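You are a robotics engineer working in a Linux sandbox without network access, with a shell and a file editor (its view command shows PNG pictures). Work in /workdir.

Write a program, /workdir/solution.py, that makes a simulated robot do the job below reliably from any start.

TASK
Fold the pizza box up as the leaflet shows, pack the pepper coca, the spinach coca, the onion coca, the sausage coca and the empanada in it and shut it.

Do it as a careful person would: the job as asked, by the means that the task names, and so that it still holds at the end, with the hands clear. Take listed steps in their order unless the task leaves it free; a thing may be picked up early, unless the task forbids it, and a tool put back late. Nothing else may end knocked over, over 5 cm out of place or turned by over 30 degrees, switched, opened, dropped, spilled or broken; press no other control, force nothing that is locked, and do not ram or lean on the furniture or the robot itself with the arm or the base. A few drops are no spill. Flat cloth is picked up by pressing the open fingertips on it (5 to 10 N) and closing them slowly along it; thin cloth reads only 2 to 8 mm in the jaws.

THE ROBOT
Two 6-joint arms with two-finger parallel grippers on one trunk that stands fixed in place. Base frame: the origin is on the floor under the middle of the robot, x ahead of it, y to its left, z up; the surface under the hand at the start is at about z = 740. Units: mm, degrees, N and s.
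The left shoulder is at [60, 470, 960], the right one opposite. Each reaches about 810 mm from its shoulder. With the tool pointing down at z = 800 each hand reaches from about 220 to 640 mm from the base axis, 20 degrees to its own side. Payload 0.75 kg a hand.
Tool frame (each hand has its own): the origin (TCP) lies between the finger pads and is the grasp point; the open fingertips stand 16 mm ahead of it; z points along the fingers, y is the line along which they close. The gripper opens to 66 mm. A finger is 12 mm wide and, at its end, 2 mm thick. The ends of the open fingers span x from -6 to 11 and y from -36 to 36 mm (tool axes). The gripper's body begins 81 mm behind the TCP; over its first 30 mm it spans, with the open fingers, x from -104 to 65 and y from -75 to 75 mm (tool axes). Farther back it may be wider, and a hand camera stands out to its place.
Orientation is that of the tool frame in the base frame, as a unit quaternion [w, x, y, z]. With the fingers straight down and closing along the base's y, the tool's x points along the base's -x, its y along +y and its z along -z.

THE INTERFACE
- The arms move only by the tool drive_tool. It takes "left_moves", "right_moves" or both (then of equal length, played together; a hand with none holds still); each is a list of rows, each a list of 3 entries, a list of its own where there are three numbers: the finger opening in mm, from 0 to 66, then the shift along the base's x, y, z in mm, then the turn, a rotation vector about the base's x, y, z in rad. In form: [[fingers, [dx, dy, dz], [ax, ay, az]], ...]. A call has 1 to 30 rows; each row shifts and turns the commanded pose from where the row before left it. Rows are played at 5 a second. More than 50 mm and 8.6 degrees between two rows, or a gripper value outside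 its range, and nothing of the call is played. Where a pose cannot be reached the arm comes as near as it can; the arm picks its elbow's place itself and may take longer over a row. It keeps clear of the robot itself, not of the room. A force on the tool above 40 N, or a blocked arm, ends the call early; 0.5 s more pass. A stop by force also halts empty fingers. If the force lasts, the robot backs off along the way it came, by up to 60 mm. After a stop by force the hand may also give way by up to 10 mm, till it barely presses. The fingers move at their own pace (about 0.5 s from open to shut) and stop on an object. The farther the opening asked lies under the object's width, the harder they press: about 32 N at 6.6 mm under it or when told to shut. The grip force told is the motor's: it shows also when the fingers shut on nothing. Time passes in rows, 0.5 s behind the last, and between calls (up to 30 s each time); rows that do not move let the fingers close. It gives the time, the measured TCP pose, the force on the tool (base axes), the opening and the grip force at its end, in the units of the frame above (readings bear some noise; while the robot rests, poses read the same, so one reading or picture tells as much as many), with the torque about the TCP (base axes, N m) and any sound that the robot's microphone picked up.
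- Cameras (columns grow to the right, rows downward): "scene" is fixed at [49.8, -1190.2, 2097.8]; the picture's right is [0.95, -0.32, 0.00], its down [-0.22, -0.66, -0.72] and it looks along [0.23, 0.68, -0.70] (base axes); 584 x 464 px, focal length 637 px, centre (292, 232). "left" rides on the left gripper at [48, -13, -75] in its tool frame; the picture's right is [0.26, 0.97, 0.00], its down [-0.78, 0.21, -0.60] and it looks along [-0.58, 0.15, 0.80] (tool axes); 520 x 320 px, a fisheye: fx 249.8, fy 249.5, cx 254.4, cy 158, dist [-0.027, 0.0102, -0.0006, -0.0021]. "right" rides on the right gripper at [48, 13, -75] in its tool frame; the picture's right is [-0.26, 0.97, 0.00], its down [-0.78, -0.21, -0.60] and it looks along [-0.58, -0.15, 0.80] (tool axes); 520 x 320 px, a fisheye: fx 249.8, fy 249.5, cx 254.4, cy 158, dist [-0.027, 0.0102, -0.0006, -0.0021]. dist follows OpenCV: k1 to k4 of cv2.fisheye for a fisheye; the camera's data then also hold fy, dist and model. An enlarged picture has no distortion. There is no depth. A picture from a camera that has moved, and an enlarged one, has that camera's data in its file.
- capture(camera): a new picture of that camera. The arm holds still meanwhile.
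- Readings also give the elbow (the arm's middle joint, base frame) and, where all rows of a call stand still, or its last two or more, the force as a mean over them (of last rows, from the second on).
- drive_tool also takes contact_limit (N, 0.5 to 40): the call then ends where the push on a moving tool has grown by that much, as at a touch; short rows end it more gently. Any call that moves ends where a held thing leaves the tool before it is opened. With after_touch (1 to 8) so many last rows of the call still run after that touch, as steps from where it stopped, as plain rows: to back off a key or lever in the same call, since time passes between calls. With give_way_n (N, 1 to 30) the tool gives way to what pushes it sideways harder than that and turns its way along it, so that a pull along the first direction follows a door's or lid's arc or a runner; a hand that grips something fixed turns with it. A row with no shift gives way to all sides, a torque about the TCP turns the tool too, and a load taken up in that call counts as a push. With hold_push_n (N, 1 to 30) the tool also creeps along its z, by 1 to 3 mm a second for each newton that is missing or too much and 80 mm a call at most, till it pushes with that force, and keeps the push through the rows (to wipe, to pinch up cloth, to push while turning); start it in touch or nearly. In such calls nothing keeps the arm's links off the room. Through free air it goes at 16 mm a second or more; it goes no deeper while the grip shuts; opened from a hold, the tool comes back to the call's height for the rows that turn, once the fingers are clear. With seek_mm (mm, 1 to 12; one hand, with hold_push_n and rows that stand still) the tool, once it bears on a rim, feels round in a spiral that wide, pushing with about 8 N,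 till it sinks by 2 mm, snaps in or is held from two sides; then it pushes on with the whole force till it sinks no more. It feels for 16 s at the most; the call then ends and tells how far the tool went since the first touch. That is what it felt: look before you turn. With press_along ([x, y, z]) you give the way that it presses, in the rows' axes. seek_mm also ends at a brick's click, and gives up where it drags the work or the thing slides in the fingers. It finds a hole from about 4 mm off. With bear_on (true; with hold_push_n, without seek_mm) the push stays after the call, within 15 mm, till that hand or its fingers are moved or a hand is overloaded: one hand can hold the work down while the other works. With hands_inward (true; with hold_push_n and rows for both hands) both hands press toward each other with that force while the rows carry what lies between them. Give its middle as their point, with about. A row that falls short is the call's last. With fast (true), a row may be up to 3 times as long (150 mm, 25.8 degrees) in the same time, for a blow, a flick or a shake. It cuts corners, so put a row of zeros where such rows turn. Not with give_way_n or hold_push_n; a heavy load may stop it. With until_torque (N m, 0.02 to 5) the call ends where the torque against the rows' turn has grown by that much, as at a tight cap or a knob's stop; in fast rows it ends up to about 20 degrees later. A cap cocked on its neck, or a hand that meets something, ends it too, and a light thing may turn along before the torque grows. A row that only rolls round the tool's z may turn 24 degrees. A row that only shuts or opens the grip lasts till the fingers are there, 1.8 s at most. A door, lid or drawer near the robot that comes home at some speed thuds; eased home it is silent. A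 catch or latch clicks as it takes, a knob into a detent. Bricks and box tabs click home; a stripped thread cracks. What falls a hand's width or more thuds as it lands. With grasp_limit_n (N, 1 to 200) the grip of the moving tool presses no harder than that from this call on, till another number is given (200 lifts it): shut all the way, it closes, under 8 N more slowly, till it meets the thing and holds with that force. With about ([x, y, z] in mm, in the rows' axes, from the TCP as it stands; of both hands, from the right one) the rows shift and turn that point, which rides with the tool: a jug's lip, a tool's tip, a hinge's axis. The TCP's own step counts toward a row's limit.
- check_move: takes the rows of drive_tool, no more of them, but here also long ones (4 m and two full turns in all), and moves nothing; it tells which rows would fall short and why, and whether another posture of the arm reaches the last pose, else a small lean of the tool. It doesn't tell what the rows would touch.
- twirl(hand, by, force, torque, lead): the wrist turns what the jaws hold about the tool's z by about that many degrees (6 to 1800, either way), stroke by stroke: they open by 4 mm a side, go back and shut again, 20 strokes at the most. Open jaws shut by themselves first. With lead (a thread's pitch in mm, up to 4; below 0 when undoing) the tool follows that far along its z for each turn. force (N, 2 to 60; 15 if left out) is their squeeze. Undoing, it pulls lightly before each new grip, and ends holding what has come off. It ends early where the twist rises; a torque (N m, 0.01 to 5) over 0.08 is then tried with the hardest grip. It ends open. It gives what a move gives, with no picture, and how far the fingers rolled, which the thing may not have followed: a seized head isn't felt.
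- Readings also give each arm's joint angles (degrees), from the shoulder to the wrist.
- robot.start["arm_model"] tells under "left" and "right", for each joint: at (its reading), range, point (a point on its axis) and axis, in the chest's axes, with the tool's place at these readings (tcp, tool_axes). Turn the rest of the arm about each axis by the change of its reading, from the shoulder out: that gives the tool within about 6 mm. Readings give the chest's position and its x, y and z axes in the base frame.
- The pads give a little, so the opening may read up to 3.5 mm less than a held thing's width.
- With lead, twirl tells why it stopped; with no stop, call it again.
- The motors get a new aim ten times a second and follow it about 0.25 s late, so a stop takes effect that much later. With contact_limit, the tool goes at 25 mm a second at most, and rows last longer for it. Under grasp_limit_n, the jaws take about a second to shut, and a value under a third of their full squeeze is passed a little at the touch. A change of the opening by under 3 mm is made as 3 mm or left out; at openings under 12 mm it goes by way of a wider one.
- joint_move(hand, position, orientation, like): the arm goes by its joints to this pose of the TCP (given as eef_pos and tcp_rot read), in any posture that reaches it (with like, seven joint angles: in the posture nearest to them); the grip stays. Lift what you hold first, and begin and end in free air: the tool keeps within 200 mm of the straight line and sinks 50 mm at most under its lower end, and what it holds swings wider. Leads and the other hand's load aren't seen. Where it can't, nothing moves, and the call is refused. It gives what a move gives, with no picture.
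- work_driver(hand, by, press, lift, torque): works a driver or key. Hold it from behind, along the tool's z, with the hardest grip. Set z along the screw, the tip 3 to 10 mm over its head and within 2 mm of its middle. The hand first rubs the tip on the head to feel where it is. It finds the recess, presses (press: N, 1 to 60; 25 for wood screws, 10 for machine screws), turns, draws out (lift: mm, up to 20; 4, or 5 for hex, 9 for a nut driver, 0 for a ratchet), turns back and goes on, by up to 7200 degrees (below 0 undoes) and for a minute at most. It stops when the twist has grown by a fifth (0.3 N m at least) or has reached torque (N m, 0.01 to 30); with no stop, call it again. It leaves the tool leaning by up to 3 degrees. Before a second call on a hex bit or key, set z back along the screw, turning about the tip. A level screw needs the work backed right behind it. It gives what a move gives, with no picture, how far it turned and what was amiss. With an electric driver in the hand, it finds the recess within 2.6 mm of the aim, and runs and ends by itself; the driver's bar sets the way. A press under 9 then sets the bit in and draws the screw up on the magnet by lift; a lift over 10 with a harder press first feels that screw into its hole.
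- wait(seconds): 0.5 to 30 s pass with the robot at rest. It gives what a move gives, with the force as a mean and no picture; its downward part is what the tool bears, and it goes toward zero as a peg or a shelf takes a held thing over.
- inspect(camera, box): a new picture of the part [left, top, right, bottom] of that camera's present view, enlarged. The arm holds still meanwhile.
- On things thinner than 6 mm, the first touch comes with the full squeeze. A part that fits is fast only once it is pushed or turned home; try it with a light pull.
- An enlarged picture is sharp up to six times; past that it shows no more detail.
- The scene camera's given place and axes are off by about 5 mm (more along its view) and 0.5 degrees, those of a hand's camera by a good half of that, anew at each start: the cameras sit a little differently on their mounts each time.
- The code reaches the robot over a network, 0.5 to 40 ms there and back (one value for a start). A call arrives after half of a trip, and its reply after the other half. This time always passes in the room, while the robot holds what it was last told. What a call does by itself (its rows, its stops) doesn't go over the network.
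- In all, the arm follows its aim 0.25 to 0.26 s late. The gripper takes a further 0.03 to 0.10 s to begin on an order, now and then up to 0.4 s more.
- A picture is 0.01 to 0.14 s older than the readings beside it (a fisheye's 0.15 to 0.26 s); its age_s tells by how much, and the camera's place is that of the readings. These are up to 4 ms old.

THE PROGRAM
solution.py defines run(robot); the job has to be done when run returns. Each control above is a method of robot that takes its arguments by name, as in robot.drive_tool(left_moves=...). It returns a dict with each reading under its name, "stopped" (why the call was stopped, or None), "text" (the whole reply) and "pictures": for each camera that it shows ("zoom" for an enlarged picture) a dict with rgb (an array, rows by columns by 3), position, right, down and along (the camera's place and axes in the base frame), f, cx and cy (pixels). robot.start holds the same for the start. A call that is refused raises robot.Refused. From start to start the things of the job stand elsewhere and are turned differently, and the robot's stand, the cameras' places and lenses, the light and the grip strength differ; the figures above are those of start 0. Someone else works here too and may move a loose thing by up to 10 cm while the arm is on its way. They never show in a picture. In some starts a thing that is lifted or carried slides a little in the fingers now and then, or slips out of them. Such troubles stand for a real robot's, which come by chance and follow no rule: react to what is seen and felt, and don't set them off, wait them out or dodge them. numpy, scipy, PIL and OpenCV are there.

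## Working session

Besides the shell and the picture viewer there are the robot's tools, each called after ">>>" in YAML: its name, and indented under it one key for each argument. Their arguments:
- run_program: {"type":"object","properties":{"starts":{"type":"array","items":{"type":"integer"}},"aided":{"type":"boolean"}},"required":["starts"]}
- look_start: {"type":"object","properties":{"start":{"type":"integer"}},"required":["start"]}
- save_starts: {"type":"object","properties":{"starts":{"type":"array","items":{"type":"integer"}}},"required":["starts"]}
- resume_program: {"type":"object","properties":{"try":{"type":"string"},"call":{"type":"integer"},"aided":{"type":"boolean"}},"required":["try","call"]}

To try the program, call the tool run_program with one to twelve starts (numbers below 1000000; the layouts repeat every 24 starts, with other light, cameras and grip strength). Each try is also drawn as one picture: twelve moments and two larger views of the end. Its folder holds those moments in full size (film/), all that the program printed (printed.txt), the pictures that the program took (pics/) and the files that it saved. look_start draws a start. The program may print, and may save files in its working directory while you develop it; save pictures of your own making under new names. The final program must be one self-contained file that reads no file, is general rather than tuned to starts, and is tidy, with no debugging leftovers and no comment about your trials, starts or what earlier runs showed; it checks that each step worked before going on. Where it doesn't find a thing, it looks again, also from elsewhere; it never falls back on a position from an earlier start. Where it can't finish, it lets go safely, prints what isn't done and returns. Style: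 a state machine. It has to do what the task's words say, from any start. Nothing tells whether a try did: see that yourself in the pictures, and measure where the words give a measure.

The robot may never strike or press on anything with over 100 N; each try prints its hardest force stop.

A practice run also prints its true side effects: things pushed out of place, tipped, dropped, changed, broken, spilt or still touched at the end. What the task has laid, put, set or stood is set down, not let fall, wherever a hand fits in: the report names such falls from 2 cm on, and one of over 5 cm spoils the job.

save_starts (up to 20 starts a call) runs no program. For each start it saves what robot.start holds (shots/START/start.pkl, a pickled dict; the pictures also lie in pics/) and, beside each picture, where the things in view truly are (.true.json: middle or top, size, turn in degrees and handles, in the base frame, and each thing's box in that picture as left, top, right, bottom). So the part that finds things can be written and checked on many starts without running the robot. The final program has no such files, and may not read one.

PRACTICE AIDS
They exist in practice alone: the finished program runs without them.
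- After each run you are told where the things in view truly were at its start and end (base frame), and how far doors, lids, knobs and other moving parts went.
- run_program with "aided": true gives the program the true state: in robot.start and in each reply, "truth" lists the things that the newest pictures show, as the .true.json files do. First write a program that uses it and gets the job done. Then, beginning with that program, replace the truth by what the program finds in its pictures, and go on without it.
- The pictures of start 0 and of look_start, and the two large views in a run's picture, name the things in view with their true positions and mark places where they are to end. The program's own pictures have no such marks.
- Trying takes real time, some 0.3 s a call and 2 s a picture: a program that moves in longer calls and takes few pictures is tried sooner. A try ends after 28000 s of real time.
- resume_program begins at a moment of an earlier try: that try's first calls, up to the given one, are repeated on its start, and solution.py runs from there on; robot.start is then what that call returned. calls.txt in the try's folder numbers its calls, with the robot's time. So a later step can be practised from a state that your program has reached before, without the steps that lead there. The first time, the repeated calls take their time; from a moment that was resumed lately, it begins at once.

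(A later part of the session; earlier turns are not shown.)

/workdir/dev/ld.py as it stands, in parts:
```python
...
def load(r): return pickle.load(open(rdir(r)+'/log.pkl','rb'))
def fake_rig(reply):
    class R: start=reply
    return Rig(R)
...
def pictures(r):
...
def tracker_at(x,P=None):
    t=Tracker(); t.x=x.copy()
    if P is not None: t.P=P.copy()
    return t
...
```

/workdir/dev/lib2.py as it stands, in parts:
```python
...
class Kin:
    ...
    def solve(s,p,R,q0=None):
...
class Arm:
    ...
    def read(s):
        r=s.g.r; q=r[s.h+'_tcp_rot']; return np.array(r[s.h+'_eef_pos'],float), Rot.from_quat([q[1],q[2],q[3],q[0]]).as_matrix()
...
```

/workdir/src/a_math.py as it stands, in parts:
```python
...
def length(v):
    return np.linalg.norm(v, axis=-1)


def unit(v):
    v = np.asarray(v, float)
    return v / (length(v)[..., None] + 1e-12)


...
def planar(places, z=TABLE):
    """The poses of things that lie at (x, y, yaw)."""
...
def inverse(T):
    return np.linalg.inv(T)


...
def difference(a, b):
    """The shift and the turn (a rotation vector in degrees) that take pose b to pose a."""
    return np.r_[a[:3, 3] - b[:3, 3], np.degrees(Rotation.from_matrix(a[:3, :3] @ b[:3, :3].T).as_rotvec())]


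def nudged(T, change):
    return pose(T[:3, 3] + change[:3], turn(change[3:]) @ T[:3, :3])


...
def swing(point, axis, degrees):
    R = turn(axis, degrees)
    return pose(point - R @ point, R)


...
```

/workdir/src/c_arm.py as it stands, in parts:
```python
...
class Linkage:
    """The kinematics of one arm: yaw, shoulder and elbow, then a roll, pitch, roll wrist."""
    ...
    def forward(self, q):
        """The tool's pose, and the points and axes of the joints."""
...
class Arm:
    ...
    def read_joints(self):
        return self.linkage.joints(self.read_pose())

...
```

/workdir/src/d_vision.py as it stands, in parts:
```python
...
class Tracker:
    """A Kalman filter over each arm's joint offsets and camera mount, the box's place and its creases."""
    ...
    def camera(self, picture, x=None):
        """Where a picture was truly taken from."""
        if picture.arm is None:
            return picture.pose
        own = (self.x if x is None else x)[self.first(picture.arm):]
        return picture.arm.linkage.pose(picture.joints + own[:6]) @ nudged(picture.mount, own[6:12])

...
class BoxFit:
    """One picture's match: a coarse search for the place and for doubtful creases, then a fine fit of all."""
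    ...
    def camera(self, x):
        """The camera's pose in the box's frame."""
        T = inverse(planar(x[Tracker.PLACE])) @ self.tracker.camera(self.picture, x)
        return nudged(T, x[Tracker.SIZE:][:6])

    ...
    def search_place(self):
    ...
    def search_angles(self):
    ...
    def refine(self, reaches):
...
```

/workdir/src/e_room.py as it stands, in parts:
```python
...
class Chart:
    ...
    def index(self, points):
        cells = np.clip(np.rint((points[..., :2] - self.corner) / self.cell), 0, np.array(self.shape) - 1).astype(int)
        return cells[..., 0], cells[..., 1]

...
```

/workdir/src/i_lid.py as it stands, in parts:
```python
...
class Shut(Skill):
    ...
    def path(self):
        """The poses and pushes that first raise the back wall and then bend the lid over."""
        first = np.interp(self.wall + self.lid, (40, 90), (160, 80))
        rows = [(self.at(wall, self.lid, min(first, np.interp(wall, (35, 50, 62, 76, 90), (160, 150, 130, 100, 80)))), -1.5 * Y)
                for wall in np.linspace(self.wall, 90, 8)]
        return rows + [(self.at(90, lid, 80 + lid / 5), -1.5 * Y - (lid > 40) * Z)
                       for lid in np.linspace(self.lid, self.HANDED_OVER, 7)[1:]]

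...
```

```bash
cd /workdir && python3 dev/tr.py 081 27 130 RS,LS | grep -v 'hover' | cut -c1-110; python3 - <<'E'
exec(open('/workdir/dev/ld.py').read())
L,K=load('081')
for l in L:
    if l['n']==133: print(l['where'],l['r'].get('right_eef_pos'))
import collections; print(collections.Counter(l['where'].split(':')[0] for l in L).most_common(12))
print([ (k['n'],round(k['t'],1)) for k in K][:40])
E
```

```text
31 t57 box 376 18 171 RS=0 |l [124 -67 8] miss[0 0 0] ff[0 0 0] F[3 -4 1] w66 G0
32 t58 box 376 18 171 RS=0 |l [122 -67 3] miss[1 0 -1] ff[0 0 -12] F[-2 1 18] w66 G0
33 t60 box 376 18 171 RS=0 |l [126 -66 2] miss[-4 -1 0] ff[-2 0 -20] F[3 0 24] w58 G2
34 t61 box 376 18 171 RS=0 |l [126 -66 2] miss[-4 -1 0] ff[-2 0 -25] F[5 -2 24] w57 G1
35 t62 box 375 19 172 RS=2 |l [128 -66 3] miss[-2 0 1] ff[-2 0 -30] F[5 -2 31] w53 G5
36 t64 box 375 19 172 RS=6 |l [127 -66 5] miss[0 0 1] ff[-2 0 -30] F[7 -1 25] w52 G18
37 t64 box 375 19 172 RS=10 |l [127 -66 7] miss[0 1 2] ff[-2 0 -34] F[10 -1 31] w52 G19
38 t65 box 375 19 172 RS=12 |l [126 -67 8] miss[0 1 2] ff[-2 0 -33] F[13 -2 32] w52 G18
39 t67 box 375 19 171 RS=0 |l [123 -67 9] miss[3 2 3] ff[-2 0 -26] F[9 1 25] w38 G0
40 let_go:1455 t68 box 375 19 171 RS=0 |l [124 -66 10] miss[1 1 2] ff[0 0 -6] F[1 -1 4] w40 G0
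41 let_go:1461 t71 box 394 11 169 RS=0 |l [124 -67 19] miss[-1 0 2] ff[0 0 0] F[-5 5 -4] w66 G0
42 let_go:1463 t72 box 394 11 169 RS=0 |l [124 -67 62] miss[0 0 0] ff[0 0 0] F[-4 5 -4] w66 G0
49 t86 box 394 11 169 RS=0 LS=0 |l [124 -30 8] miss[0 0 0] ff[0 0 0] F[3 -4 2] w66 G0
50 t88 box 394 11 169 RS=0 LS=0 |l [122 -30 3] miss[2 -1 -1] ff[0 0 -12] F[1 2 16] w66 G0
51 t89 box 394 11 169 RS=0 LS=0 |l [126 -30 2] miss[-4 -1 -1] ff[-2 0 -20] F[7 -2 22] w57 G1
52 t90 box 394 11 169 RS=0 LS=0 |l [126 -30 2] miss[-4 -1 0] ff[-2 0 -27] F[4 3 27] w57 G1
53 t91 box 394 11 169 RS=0 LS=0 |l [129 -31 2] miss[-3 1 2] ff[-2 0 -30] F[6 0 23] w51 G2
54 t92 box 394 11 169 RS=5 LS=0 |l [128 -32 4] miss[0 2 2] ff[-2 0 -34] F[8 3 28] w50 G18
55 t93 box 394 11 169 RS=9 LS=0 |l [128 -32 6] miss[-1 2 3] ff[-2 0 -34] F[9 2 30] w49 G22
56 t94 box 394 11 169 RS=12 LS=0 |l [127 -32 7] miss[0 2 3] ff[-2 0 -34] F[12 3 31] w49 G22
57 t95 box 394 11 169 RS=17 LS=0 |l [126 -33 9] miss[-1 2 3] ff[-2 0 -28] F[12 2 29] w49 G22
58 t96 box 395 11 169 RS=21 LS=0 |l [126 -33 12] miss[-1 2 2] ff[-2 0 -24] F[13 2 29] w49 G22
59 t97 box 395 11 169 RS=26 LS=0 |l [125 -33 14] miss[-2 2 1] ff[-2 0 -20] F[13 0 27] w48 G20
60 t98 box 395 11 169 RS=32 LS=0 |l [124 -33 17] miss[-1 2 1] ff[-2 0 -18] F[13 0 27] w48 G22
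61 let_go:1455 t99 box 395 14 168 RS=8 LS=0 |l [120 -35 15] miss[3 4 3] ff[0 0 -6] F[0 1 6] w36 G0
62 let_go:1461 t101 box 412 3 166 RS=8 |l [123 -30 18] miss[1 -1 3] ff[0 0 0] F[-5 5 -3] w66 G0
63 let_go:1463 t102 box 412 3 166 RS=8 |l [121 -32 63] miss[0 0 0] ff[0 0 0] F[-4 4 -3] w66 G0
71 t119 box 412 3 166 LS=0 |r [-125 61 8] miss[0 0 0] ff[0 0 0] F[7 9 2] w66 G0
72 t121 box 412 3 166 LS=0 |r [-123 65 0] miss[-1 -2 2] ff[0 0 -12] F[0 -2 6] w66 G0
73 t123 box 412 1 166 LS=0 |r [-118 67 0] miss[-3 -4 2] ff[2 0 -20] F[-10 -10 14] w57 G1
74 t124 box 412 1 166 LS=1 |r [-118 67 0] miss[-3 -4 2] ff[2 0 -28] F[-11 -14 22] w57 G0
75 t125 box 408 -1 165 LS=4 |r [-115 71 1] miss[-3 -4 2] ff[2 0 -31] F[-13 -15 24] w56 G13
76 t126 box 404 -1 165 LS=1 |r [-115 74 3] miss[1 5 9] ff[0 0 0] F[6 6 1] w46 G0
77 recover:1970 t127 box 404 -1 165 LS=1 |r [-115 74 3] miss[1 5 9] ff[0 0 0] F[5 6 1] w46 G0
78 recover:1971 t129 box 404 -1 165 LS=1 |r [-112 78 56] miss[0 0 0] ff[0 0 0] F[-9 -10 -2] w46 G0
88 t140 box 404 -1 165 LS=1 |r [-124 61 10] miss[0 0 0] ff[0 0 0] F[-2 0 2] w66 G0
89 t142 box 404 -1 165 LS=1 |r [-125 65 -1] miss[1 -1 2] ff[0 0 -12] F[-5 -9 15] w66 G0
90 t144 box 401 -3 165 LS=1 |r [-122 68 -1] miss[0 -4 2] ff[2 0 -20] F[-7 -7 14] w60 G9
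91 t145 box 400 -3 165 LS=1 |r [-121 68 -1] miss[-1 -5 3] ff[2 0 -28] F[-10 -12 20] w60 G9
92 t146 box 397 -4 164 LS=5 |r [-120 73 1] miss[-2 -4 3] ff[2 0 -34] F[-12 -14 25] w57 G8
93 t148 box 394 -6 163 LS=9 |r [-116 76 3] miss[-4 -4 3] ff[2 0 -34] F[-12 -14 24] w56 G21
94 t148 box 391 -7 161 LS=12 |r [-111 81 5] miss[-4 -5 4] ff[2 0 -34] F[-12 -13 24] w56 G21
95 t149 box 388 -7 160 LS=15 |r [-106 85 6] miss[-5 -6 4] ff[2 0 -34] F[-14 -12 24] w56 G20
96 t150 box 384 -7 158 LS=17 |r [-101 91 7] miss[-4 -8 5] ff[2 0 -31] F[-11 -7 22] w50 G14
97 t151 box 379 -5 156 LS=21 |r [-93 94 10] miss[-5 -6 4] ff[2 0 -32] F[-12 -11 23] w47 G17
98 t152 box 376 -4 154 LS=26 |r [-86 98 12] miss[-5 -6 3] ff[2 0 -31] F[-12 -11 25] w47 G22
99 t153 box 372 -4 152 LS=31 |r [-78 101 15] miss[-5 -7 2] ff[2 0 -28] F[-12 -10 23] w47 G22
100 let_go:1455 t155 box 371 -4 152 LS=8 |r [-78 98 17] miss[-5 -4 0] ff[0 0 -6] F[0 -1 2] w36 G0
101 let_go:1461 t157 box 372 -3 152 LS=8 |r [-100 90 22] miss[0 -2 0] ff[0 0 0] F[4 6 1] w66 G0
102 let_go:1463 t158 box 372 -3 152 LS=8 |r [-98 90 60] miss[0 0 0] ff[0 0 0] F[1 0 -4] w66 G0
112 t173 box 372 -3 152 LS=8 |r [-124 28 12] miss[0 0 0] ff[0 0 0] F[-1 -4 1] w66 G0
113 t175 box 372 -3 152 LS=8 |r [-123 35 -1] miss[0 -4 2] ff[0 0 -12] F[3 4 14] w66 G0
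114 t176 box 373 -4 152 LS=8 |r [-122 36 0] miss[1 -5 2] ff[2 0 -20] F[-5 -4 13] w60 G8
115 t177 box 372 -4 152 LS=8 |r [-122 36 0] miss[1 -5 2] ff[2 0 -28] F[-4 -7 19] w60 G8
116 t179 box 369 -5 151 LS=12 |r [-121 41 1] miss[-1 -4 3] ff[2 0 -34] F[-8 -16 23] w55 G4
117 t180 box 365 -5 149 LS=16 |r [-118 47 3] miss[-3 -6 4] ff[2 0 -34] F[-8 -14 25] w51 G11
118 t181 box 360 -4 147 LS=19 |r [-114 53 4] miss[-4 -7 4] ff[2 0 -34] F[-10 -14 24] w48 G17
119 t182 box 357 -4 146 LS=22 |r [-109 58 6] miss[-4 -6 4] ff[2 0 -34] F[-9 -14 25] w48 G22
120 t183 box 352 -4 144 LS=25 |r [-103 63 8] miss[-4 -7 4] ff[2 0 -31] F[-9 -13 23] w48 G22
121 t184 box 348 -3 142 LS=28 |r [-97 67 9] miss[-4 -7 4] ff[2 0 -30] F[-9 -13 23] w48 G22
122 t185 box 343 -3 141 LS=33 |r [-90 72 11] miss[-4 -8 4] ff[2 0 -29] F[-9 -10 23] w47 G22
123 t186 box 337 -3 139 LS=38 |r [-82 78 14] miss[-5 -9 3] ff[2 0 -29] F[-9 -12 27] w46 G21
124 let_go:1455 t188 box 333 0 142 LS=17 |r [-82 73 18] miss[-5 -5 -1] ff[0 0 -6] F[0 1 3] w37 G0
125 let_go:1461 t190 box 336 5 144 LS=12 |r [-104 67 19] miss[2 -4 2] ff[0 0 0] F[0 0 -4] w66 G0
126 let_go:1463 t191 box 336 5 144 LS=12 |r [-104 66 61] miss[0 0 0] ff[0 0 0] F[0 1 -4] w66 G0
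touch_down:1287<take [348.0, -66.6, 762.5]
[('', 90), ('picture', 42), ('fly', 36), ('hover', 25), ('touch_down', 22), ('let_go', 12), ('park', 10), ('wait', 6), ('survey', 4), ('lift_off', 3), ('recover', 2)]
[(2, 0.6), (3, 0.6), (5, 0.4), (6, 0.3), (0, 0.3), (0, 0.3), (14, 0.3), (16, 0.3), (18, 0.3), (21, 0.3), (23, 0.3), (25, 0.3), (28, 0.4), (44, 0.4), (46, 0.4), (65, 0.5), (68, 0.4), (80, 0.7), (82, 0.4), (84, 0.3), (104, 0.4), (106, 0.5), (108, 0.3), (128, 0.3), (130, 0.3), (135, 0.3), (150, 0.6), (152, 0.7), (154, 0.3), (157, 0.3), (159, 0.3), (161, 0.3), (174, 0.3), (189, 0.3), (204, 0.3), (210, 0.4), (225, 0.6), (231, 0.3), (250, 0.6), (252, 0.4)]
```

```bash
cd /workdir && cat > dev/nuis.py <<'E'
exec(open('/workdir/dev/ld.py').read())
for k,p in pictures(sys.argv[1]):
    if k['n']<int(sys.argv[2]): continue
    res=[]
    for loose in (0,1):
        tr=tracker_at(k['x0'],k['P0']); old=Tracker.PICTURE_DOUBT.copy()
        if loose: Tracker.PICTURE_DOUBT=np.r_[[3]*3,[.6]*3,old[6:]]
        fit=BoxFit(tr,p); fit.search_place(); fit.refine((4,3)); fit.search_angles(); fit.refine((4,3,2,2)); Tracker.PICTURE_DOUBT=old
        res.append((fit.x[41:47],fit.matched,fit.expected,fit.camera(fit.x)[2,3]))
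    print(k['n'],k['arm'][0],k['where'].split('<')[1][:7],'h%.0f'%res[0][3],'dz%.1f'%(res[1][3]-res[0][3]),res[0][0].round(1),res[0][1],res[1][1],res[0][2],k['x'][(0 if k['arm']=='left' else 12):][:6].round(2).tolist())
E
python3 dev/nuis.py 081 10 | sed 's/  */ /g' | cut -c1-140
```

```text
14 l calibra h213 dz1.3 [ 0.3 0.1 0.3 -0. -0. -0.1] 249 250 263 [-1.27, -0.35, 0.44, 2.55, -1.16, -0.87]
16 l calibra h198 dz-0.1 [ 0.1 0. -0.2 0. -0.1 -0.1] 157 157 162 [-1.39, -0.16, 0.25, 2.63, -1.18, -0.92]
18 l calibra h175 dz-0.3 [ 0. 0.1 -0.3 -0. 0. 0.1] 277 277 286 [-1.42, 0.1, -0.06, 2.65, -1.27, -0.81]
21 r calibra h214 dz0.6 [ 0. -0. 0.3 0. 0. 0.1] 198 206 235 [0.83, 0.51, -0.36, -3.37, 1.27, 0.89]
23 r calibra h195 dz0.4 [-0.1 -0.1 0.2 -0. 0. 0. ] 109 110 111 [0.83, 0.4, -0.26, -3.35, 1.32, 0.97]
25 r calibra h176 dz0.4 [-0.1 -0.1 0.3 -0. 0. 0. ] 224 225 238 [0.81, 0.24, -0.09, -3.42, 1.26, 0.92]
28 l sight h151 dz1.3 [-0. 0. 0.2 -0. 0. -0. ] 118 107 126 [-1.75, 0.28, -0.36, 2.63, -1.19, -1.0]
44 l inspect h305 dz0.3 [ 0. -0. 0. -0. -0. 0.] 258 258 278 [-1.76, 0.29, -0.37, 2.63, -1.18, -1.0]
46 l sight h156 dz-0.1 [ 0. -0. 0. -0. 0. 0.] 187 187 191 [-1.75, 0.29, -0.36, 2.64, -1.21, -0.99]
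65 l inspect h304 dz-0.0 [ 0. -0. -0.1 0. -0. 0. ] 201 202 237 [-1.76, 0.3, -0.37, 2.63, -1.21, -0.99]
68 r sight h298 dz-0.8 [ 0.1 0.1 -0.5 0.2 0. 0. ] 160 168 179 [0.93, 0.94, -1.1, -3.56, 1.47, 0.81]
80 r inspect h292 dz-0.9 [-0. -0. -0.2 0. 0.1 -0. ] 106 106 114 [0.94, 0.99, -1.18, -3.58, 1.47, 0.77]
82 r inspect h239 dz0.7 [-0.4 -0.4 0.6 -0.2 0.2 0. ] 169 177 191 [0.89, 1.5, -2.02, -3.62, 1.87, 0.6]
84 r sight h152 dz4.1 [-0.1 -0.3 0.6 -0.2 0. -0. ] 104 123 122 [0.87, 1.4, -1.89, -3.55, 1.91, 0.62]
104 r inspect h305 dz0.2 [ 0. -0. -0. -0. -0. 0.] 14 160 104 [0.87, 1.4, -1.9, -3.55, 1.91, 0.62]
106 r inspect h246 dz0.7 [-0. -0. 0.4 -0.1 -0. 0. ] 192 198 207 [0.87, 1.41, -1.94, -3.55, 1.93, 0.6]
108 r sight h159 dz1.4 [-0. -0.1 0.2 -0.1 -0. -0. ] 114 115 116 [0.87, 1.37, -1.88, -3.54, 1.92, 0.61]
128 r inspect h306 dz0.0 [-0.1 -0. 0. 0. 0. 0. ] 145 139 149 [0.88, 1.36, -1.87, -3.56, 1.94, 0.63]
130 r inspect h247 dz0.9 [-0.2 -0. 0.4 -0.1 0. 0.1] 179 178 195 [0.89, 1.38, -1.93, -3.57, 1.94, 0.64]
135 l sight h145 dz1.3 [-0. 0. 0.1 0. 0. -0. ] 110 110 111 [-1.12, 0.02, 0.05, 2.65, -1.3, -0.8]
150 l inspect h309 dz-0.3 [ 0.1 0. -0.1 0. -0. 0. ] 39 175 187 [-1.11, 0.03, 0.04, 2.65, -1.3, -0.79]
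152 l inspect h245 dz-0.3 [ 0. 0. -0.1 -0. -0.1 0. ] 174 167 183 [-1.12, -0.01, 0.1, 2.66, -1.31, -0.83]
154 l inspect h356 dz-0.6 [-0.1 0. 0. 0. 0. -0. ] 91 91 110 [-1.11, 0.0, 0.1, 2.68, -1.32, -0.8]
157 r inspect h294 dz0.9 [ 0. -0.1 0. -0. -0. -0. ] 149 149 237 [0.88, 1.41, -1.96, -3.56, 1.94, 0.66]
159 r inspect h245 dz0.3 [-0. 0.1 0.1 -0. -0. -0. ] 216 217 270 [0.89, 1.4, -1.95, -3.56, 1.93, 0.66]
161 r inspect h354 dz-2.2 [ 0.1 -0. -0.2 0.1 -0.1 0. ] 144 150 303 [0.89, 1.4, -1.95, -3.56, 1.93, 0.66]
174 l inspect h300 dz-1.8 [ 0. 0. -0.3 0. -0.1 0. ] 202 202 224 [-1.11, 0.01, 0.11, 2.67, -1.36, -0.82]
189 r inspect h300 dz-0.5 [ 0. 0. -0.3 0. -0. 0. ] 169 168 183 [0.89, 1.4, -1.95, -3.55, 1.95, 0.65]
204 r inspect h299 dz-0.4 [ 0. -0. -0.3 0. -0. 0. ] 168 168 185 [0.89, 1.41, -1.95, -3.54, 1.94, 0.65]
210 l sight h166 dz0.6 [ 0. 0. 0.3 -0. 0.1 -0. ] 122 122 134 [-1.14, 0.0, 0.1, 2.7, -1.35, -0.86]
225 l inspect h307 dz0.4 [ 0.1 0. 0. -0. -0. 0. ] 252 252 309 [-1.14, 0.01, 0.08, 2.7, -1.34, -0.87]
231 r sight h133 dz2.5 [-0. -0.1 0.4 -0.1 -0. -0. ] 113 116 121 [0.86, 1.34, -1.85, -3.5, 1.92, 0.64]
250 r inspect h306 dz0.7 [-0. 0. 0.1 -0. 0. 0. ] 147 148 155 [0.86, 1.33, -1.84, -3.5, 1.92, 0.65]
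252 r inspect h247 dz0.1 [-0. 0.1 0.2 -0. -0. 0. ] 177 146 194 [0.86, 1.31, -1.81, -3.5, 1.9, 0.66]
```

```bash
cd /workdir && python3 - <<'E'
exec(open('/workdir/dev/ld.py').read())
np.set_printoptions(precision=2,suppress=True)
L,K=load('081'); rig=fake_rig(pickle.load(open('/workdir/shots/0/start.pkl','rb')))
print(L[5]['r'].keys())
for l in L:
    if l['n'] in (20,24,67,71,72,74,83,88,89,93,127,230):
        rig.reply=l['r']; a=rig.arms[1]
        if 'time' in l['r']: print(l['n'],a.read_joints(),np.array(l['r']['right_joint angles']),l['r']['chest position'], l['r']['chest axes'][0])
for s in (0,1,2,3,21): 
    r=pickle.load(open(f'/workdir/shots/{s}/start.pkl','rb')); print(r['chest position'],r['chest axes'][0],r['chest axes'][2])
E
```

```text
dict_keys(['stopped', 'taken'])
20 [48.03 19.17 98.97  3.66 61.23 -1.88] [48.  19.2  0.  99.   3.6 61.2 -1.9] [-0.1, 0.1, 960.0] [1.0, 0.0, 0.0]
24 [ 49.6   26.06  95.14   5.    48.67 -52.42] [ 49.6  26.    0.   95.2   5.   48.6 -52.5] [-0.1, 0.1, 960.0] [1.0, 0.0, 0.0]
67 [ 36.69  55.56  17.01  10.13 105.01 -28.62] [ 36.7  56.2   0.   15.7  10.1 105.7 -28.5] [-0.1, 0.1, 960.0] [1.0, 0.0, 0.0]
71 [ 37.01  67.35  33.12   9.56  75.11 -34.9 ] [ 37.   67.2   0.   33.4   9.6  75.  -35. ] [-0.1, 0.1, 960.0] [1.0, 0.0, 0.0]
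72 [ 37.31  66.46  36.34   8.46  73.02 -35.02] [ 37.3  66.4   0.   36.4   8.5  73.  -35.1] [-0.2, 0.2, 960.0] [1.0, 0.0, 0.0001]
74 [ 37.87  65.06  39.13   7.51  71.79 -34.22] [ 37.9  65.2   0.   38.8   7.5  72.1 -34.2] [-0.3, 0.3, 960.0] [1.0, 0.0, 0.0002]
83 [ 36.61  54.16  47.83  10.05  73.93 -33.31] [ 36.6  54.3   0.   47.6  10.1  74.2 -33.3] [-0.1, 0.1, 960.0] [1.0, 0.0, 0.0]
88 [ 36.61  55.6   56.27  10.09  63.11 -34.22] [ 36.6  55.6   0.   56.3  10.1  63.1 -34.2] [-0.1, 0.1, 960.0] [1.0, 0.0, 0.0]
89 [ 36.76  56.51  56.49   8.86  62.38 -33.21] [ 36.8  56.6   0.   56.4   8.7  62.4 -33.1] [-0.3, 0.2, 960.0] [1.0, 0.0, 0.0002]
93 [ 38.97  49.49  70.14   2.54  51.4  -27.64] [ 39.   49.5   0.   70.1   2.4  51.5 -27.6] [-0.3, 0.3, 960.0] [1.0, 0.0, 0.0002]
127 [50.35 24.56 71.86  2.99 82.3  50.9 ] [50.3 24.6  0.  71.8  3.  82.4 50.8] [-0.1, 0.1, 960.0] [1.0, 0.0, 0.0]
230 [ 37.83  48.03  63.11  17.97  59.88 -35.95] [ 37.8  48.    0.   63.2  17.9  59.8 -36. ] [-0.3, -0.2, 960.1] [1.0, 0.0, 0.0004]
[-0.1, -0.1, 960.0] [1.0, -0.0002, 0.0] [0.0, 0.0, 1.0]
[0.0, 0.1, 960.1] [1.0, -0.0002, 0.0] [0.0, 0.0, 1.0]
[-0.1, 0.0, 959.9] [1.0, 0.0, 0.0] [0.0, 0.0, 1.0]
[-0.0, 0.1, 960.1] [1.0, -0.0002, 0.0] [0.0, 0.0, 1.0]
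[-0.1, 0.1, 960.0] [1.0, -0.0002, 0.0] [0.0, 0.0, 1.0]
```

```bash
cd /workdir && cat > dev/kin.py <<'E'
exec(open('/workdir/dev/ld.py').read())
from scipy.optimize import least_squares
import os
np.set_printoptions(precision=2,suppress=True)
run=sys.argv[1]; cache=f'/tmp/kin_{run}.pkl'
if not os.path.exists(cache):
    D=[]
    for k,p in pictures(run):
        if not k['ok']: continue
        tr=tracker_at(k['x'],np.diag(np.r_[[1e-6]*27,np.minimum(k['sd'][27:],2)**2])); old=Tracker.PICTURE_DOUBT.copy(); Tracker.PICTURE_DOUBT=np.r_[[6]*3,[1.5]*3,old[6:]]
        fit=BoxFit(tr,p); fit.refine((5,4,3,2,2,2)); Tracker.PICTURE_DOUBT=old
        C=inverse(fit.information)[41:47,41:47]
        D.append(dict(n=k['n'],arm=k['arm'],q=k['joints'],mount=k['mount'],T=fit.camera(fit.x),C=C,box=tuple(k['truth'][0][:3]),x=k['x'],m=fit.matched/fit.expected))
    pickle.dump(D,open(cache,'wb'))
D=[d for d in pickle.load(open(cache,'rb')) if d['m']>.8]; boxes=sorted({d['box'] for d in D}); X0=D[-1]['x']
def fwd(side,q,e):
    q=q.copy(); lk=Linkage((60,470*side,960)); T,P,A=lk.forward(q)
    arm=[length((P[j]-(P[2]*.2+P[3]*.3+T[:3,3]*.5 if j==1 else P[3]*.4+T[:3,3]*.6 if j==2 else T[:3,3]))[:2])/300 for j in (1,2,4)]
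    q[[1,2,4]]+=e[0:3]*(np.array(arm)-[1.2,.6,0]); q[[1,2,4]]+=e[3:6]*(q[[1,2,4]]-[20,90,60])/50
    T,P,A=lk.forward(q); T[:3,3]+=e[6]*unit(P[2]-P[1])+e[7]*unit(P[3]-P[2])+e[8]*T[:3,2]+e[9:12]
    return swing(P[0],np.r_[e[12:14],0],1)@T
FAM={'none':[], 'sag':[0,1,2],'gain':[3,4,5],'links':[6,7],'base':[9,10,11],'tilt':[12,13],'base+tilt':[9,10,11,12,13],'links+base':[6,7,9,10,11],'all':[0,1,2,3,4,5,6,7,9,10,11,12,13]}
SD=np.r_[[1]*6,[4]*6,.5,.5]
for name,idx in FAM.items():
    def res(p,show=0):
        out=[]; E=np.zeros((2,14)); E[:,idx]=p[24+3*len(boxes):].reshape(2,-1)
        for d in D:
            a=int(d['arm']=='right'); own=p[12*a:12*a+12]; b=p[24+3*boxes.index(d['box']):][:3]
            T=inverse(planar(b))@fwd(1-2*a,d['q']+own[:6],E[a])@nudged(d['mount'],own[6:]); r=difference(d['T'],T)
            out.append(np.linalg.solve(np.linalg.cholesky(d['C']+np.diag([.3]*3+[.07]*3)**2),r))
            if show: print(d['n'],d['arm'][0],d['q'][1:3].round(),r[2].round(1),np.sqrt(d['C'][2,2]).round(1),round(float(out[-1]@out[-1])))
        pri=np.r_[p[:6]/2,p[12:18]/2,(p[6:12]-X0[6:12])/([.3]*3+[.1]*3),(p[18:24]-X0[18:24])/([.3]*3+[.1]*3),(E/SD).ravel(),(p[24:24+3*len(boxes)]-np.ravel(boxes))/([1,1,.5]*len(boxes))]
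        return np.r_[np.ravel(out),pri]
    p0=np.r_[X0[:24],np.ravel(boxes),np.zeros(2*len(idx))]; s=least_squares(res,p0,max_nfev=6)
    print(name,round(2*s.cost),len(D)*6,s.x[24+3*len(boxes):])
E
python3 dev/kin.py 081
```

```text
none 532 210 []
sag 499 210 [ 0.19  0.32  0.15 -0.5   0.23 -0.44]
gain 382 210 [-0.01 -0.14 -0.11 -1.19 -1.   -0.42]
links 493 210 [ 1.48 -1.6  -2.28 -1.87]
base 497 210 [-2.04 -0.61  1.37 -1.03  2.63 -5.12]
tilt 515 210 [ 0.06  0.34 -0.26 -0.05]
base+tilt 483 210 [-1.75 -0.38  1.45 -0.1   0.23 -0.99  2.68 -5.01 -0.31  0.06]
links+base 414 210 [ 1.58 -2.25 -2.44  1.03  0.9  -2.65 -5.18  2.23  8.16 -4.39]
all 292 210 [ 0.07  0.8   0.03  0.11  0.48  0.25  1.97 -2.72 -2.36  1.09  1.7  -0.04  0.22 -0.91 -2.64 -0.16 -1.   -1.64 -1.    3.59  0.29 -2.81  1.46 -5.97 -0.1   0.05]
```

```bash
cd /workdir && python3 - <<'E'
s=open('dev/kin.py').read()
i=s.index('def fwd'); j=s.index('for name,idx')
s=s[:i]+'''MID=np.array([0,25,80,0,65,0])
def fwd(side,q,e):
    lk=Linkage((60,470*side,960)); d=(q-MID-[-45*side,0,0,0,0,0])/50
    T,P,A=lk.forward(q); arm=np.array([length((P[j]-(P[2]*.2+P[3]*.3+T[:3,3]*.5 if j==1 else P[3]*.4+T[:3,3]*.6 if j==2 else T[:3,3]))[:2])/300 for j in (1,2,4)])
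    q=q+e[0:6]*d+e[6:12]*d*d; q[[1,2,4]]+=e[12:15]*(arm-[1.2,.6,0])
    T,P,A=lk.forward(q); T[:3,3]+=e[15]*unit(P[2]-P[1])+e[16]*unit(P[3]-P[2])+e[17]*Z
    return T
FAM={'none':[], 'gain3':[1,2,4],'gain6':list(range(6)),'quad':list(range(12)),'gain6+sag':list(range(6))+[12,13,14],'gain6+links':list(range(6))+[15,16,17],'all':list(range(18))}
SD=np.r_[[1]*15,[3]*3]
'''+s[j:].replace('(2,14)','(2,18)').replace("s.x[24+3*len(boxes):])","s.x[24+3*len(boxes):].reshape(2,-1).round(1).tolist())")+"    if name=='gain6' and len(sys.argv)>2: res(s.x,1)\n"
open('dev/kin.py','w').write(s)
E
python3 dev/kin.py 081 v | sed 's/  */ /g'
```

```text
none 532 210 [[], []]
gain3 382 210 [[-0.0, -0.1, -0.1], [-1.2, -1.0, -0.4]]
gain6 372 210 [[0.1, -0.0, -0.1, 0.1, -0.1, -0.1], [0.3, -1.2, -1.0, -0.0, -0.4, -0.0]]
2 l [10. 79.] 2.2 1.5 5
3 r [10. 78.] -0.5 1.3 5
5 l [ 8. 81.] 1.1 2.9 5
6 r [ 8. 82.] -0.5 2.1 2
0 l [ 8. 79.] 2.3 2.1 4
0 r [15. 76.] 1.1 1.3 3
14 l [ 19. 101.] 2.7 0.8 13
16 l [24. 96.] 0.1 1.0 5
18 l [26. 96.] -1.0 0.4 4
21 r [19. 99.] -0.5 0.6 17
23 r [24. 95.] -0.5 1.3 16
25 r [26. 95.] -0.5 0.4 4
28 l [28. 98.] 1.5 1.2 3
44 l [19. 81.] 0.5 1.0 1
46 l [28. 97.] -0.7 1.2 2
65 l [22. 77.] -0.1 1.1 25
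68 r [56. 17.] -2.3 1.7 41
80 r [57. 16.] -2.4 3.0 46
82 r [31. 74.] -0.3 0.9 6
84 r [54. 48.] 1.2 2.6 72
106 r [24. 84.] 0.0 1.3 3
108 r [45. 65.] -0.9 2.5 2
128 r [25. 72.] 1.3 1.0 7
130 r [19. 92.] 0.9 1.3 6
135 l [ 22. 111.] 1.8 1.2 5
152 l [ 6. 112.] -0.6 2.1 2
159 r [21. 90.] 0.4 1.0 2
174 l [22. 77.] -2.7 1.4 6
189 r [24. 74.] 0.0 1.0 1
204 r [24. 73.] 0.1 1.0 1
210 l [ 23. 103.] 1.2 1.6 1
225 l [14. 89.] 0.3 1.5 2
231 r [48. 63.] 0.1 2.8 2
250 r [35. 54.] 1.4 1.3 9
252 r [28. 77.] -0.8 1.0 4
quad 230 210 [[0.1, 0.2, -0.2, -0.0, -0.1, -0.1, 0.4, 0.7, 0.0, 0.0, 0.1, 0.0], [0.5, -1.1, -0.6, -0.2, -0.4, -0.0, -1.2, -0.6, 0.8, -0.6, -0.0, 0.0]]
gain6+sag 320 210 [[0.1, -0.1, 0.2, 0.0, 0.1, -0.0, 0.4, 0.6, 0.2], [0.3, -0.8, -1.4, -0.2, -0.7, -0.0, -1.1, -2.1, 0.3]]
gain6+links 359 210 [[0.1, 0.0, -0.0, 0.1, -0.0, -0.0, 2.0, -1.3, -1.1], [0.3, -1.2, -0.9, -0.0, -0.5, -0.1, 0.7, -2.3, -3.4]]
all 209 210 [[-0.0, 0.4, 0.3, -0.0, 0.1, -0.0, 0.3, 0.7, 0.1, -0.0, 0.1, 0.0, 0.2, 0.8, 0.2, 0.8, -1.7, 1.2], [0.4, -0.9, -0.6, -0.2, -0.4, -0.0, -1.0, -1.1, 0.9, -0.6, -0.1, 0.1, -0.3, -0.4, 1.2, 2.8, -1.3, -1.2]]
```

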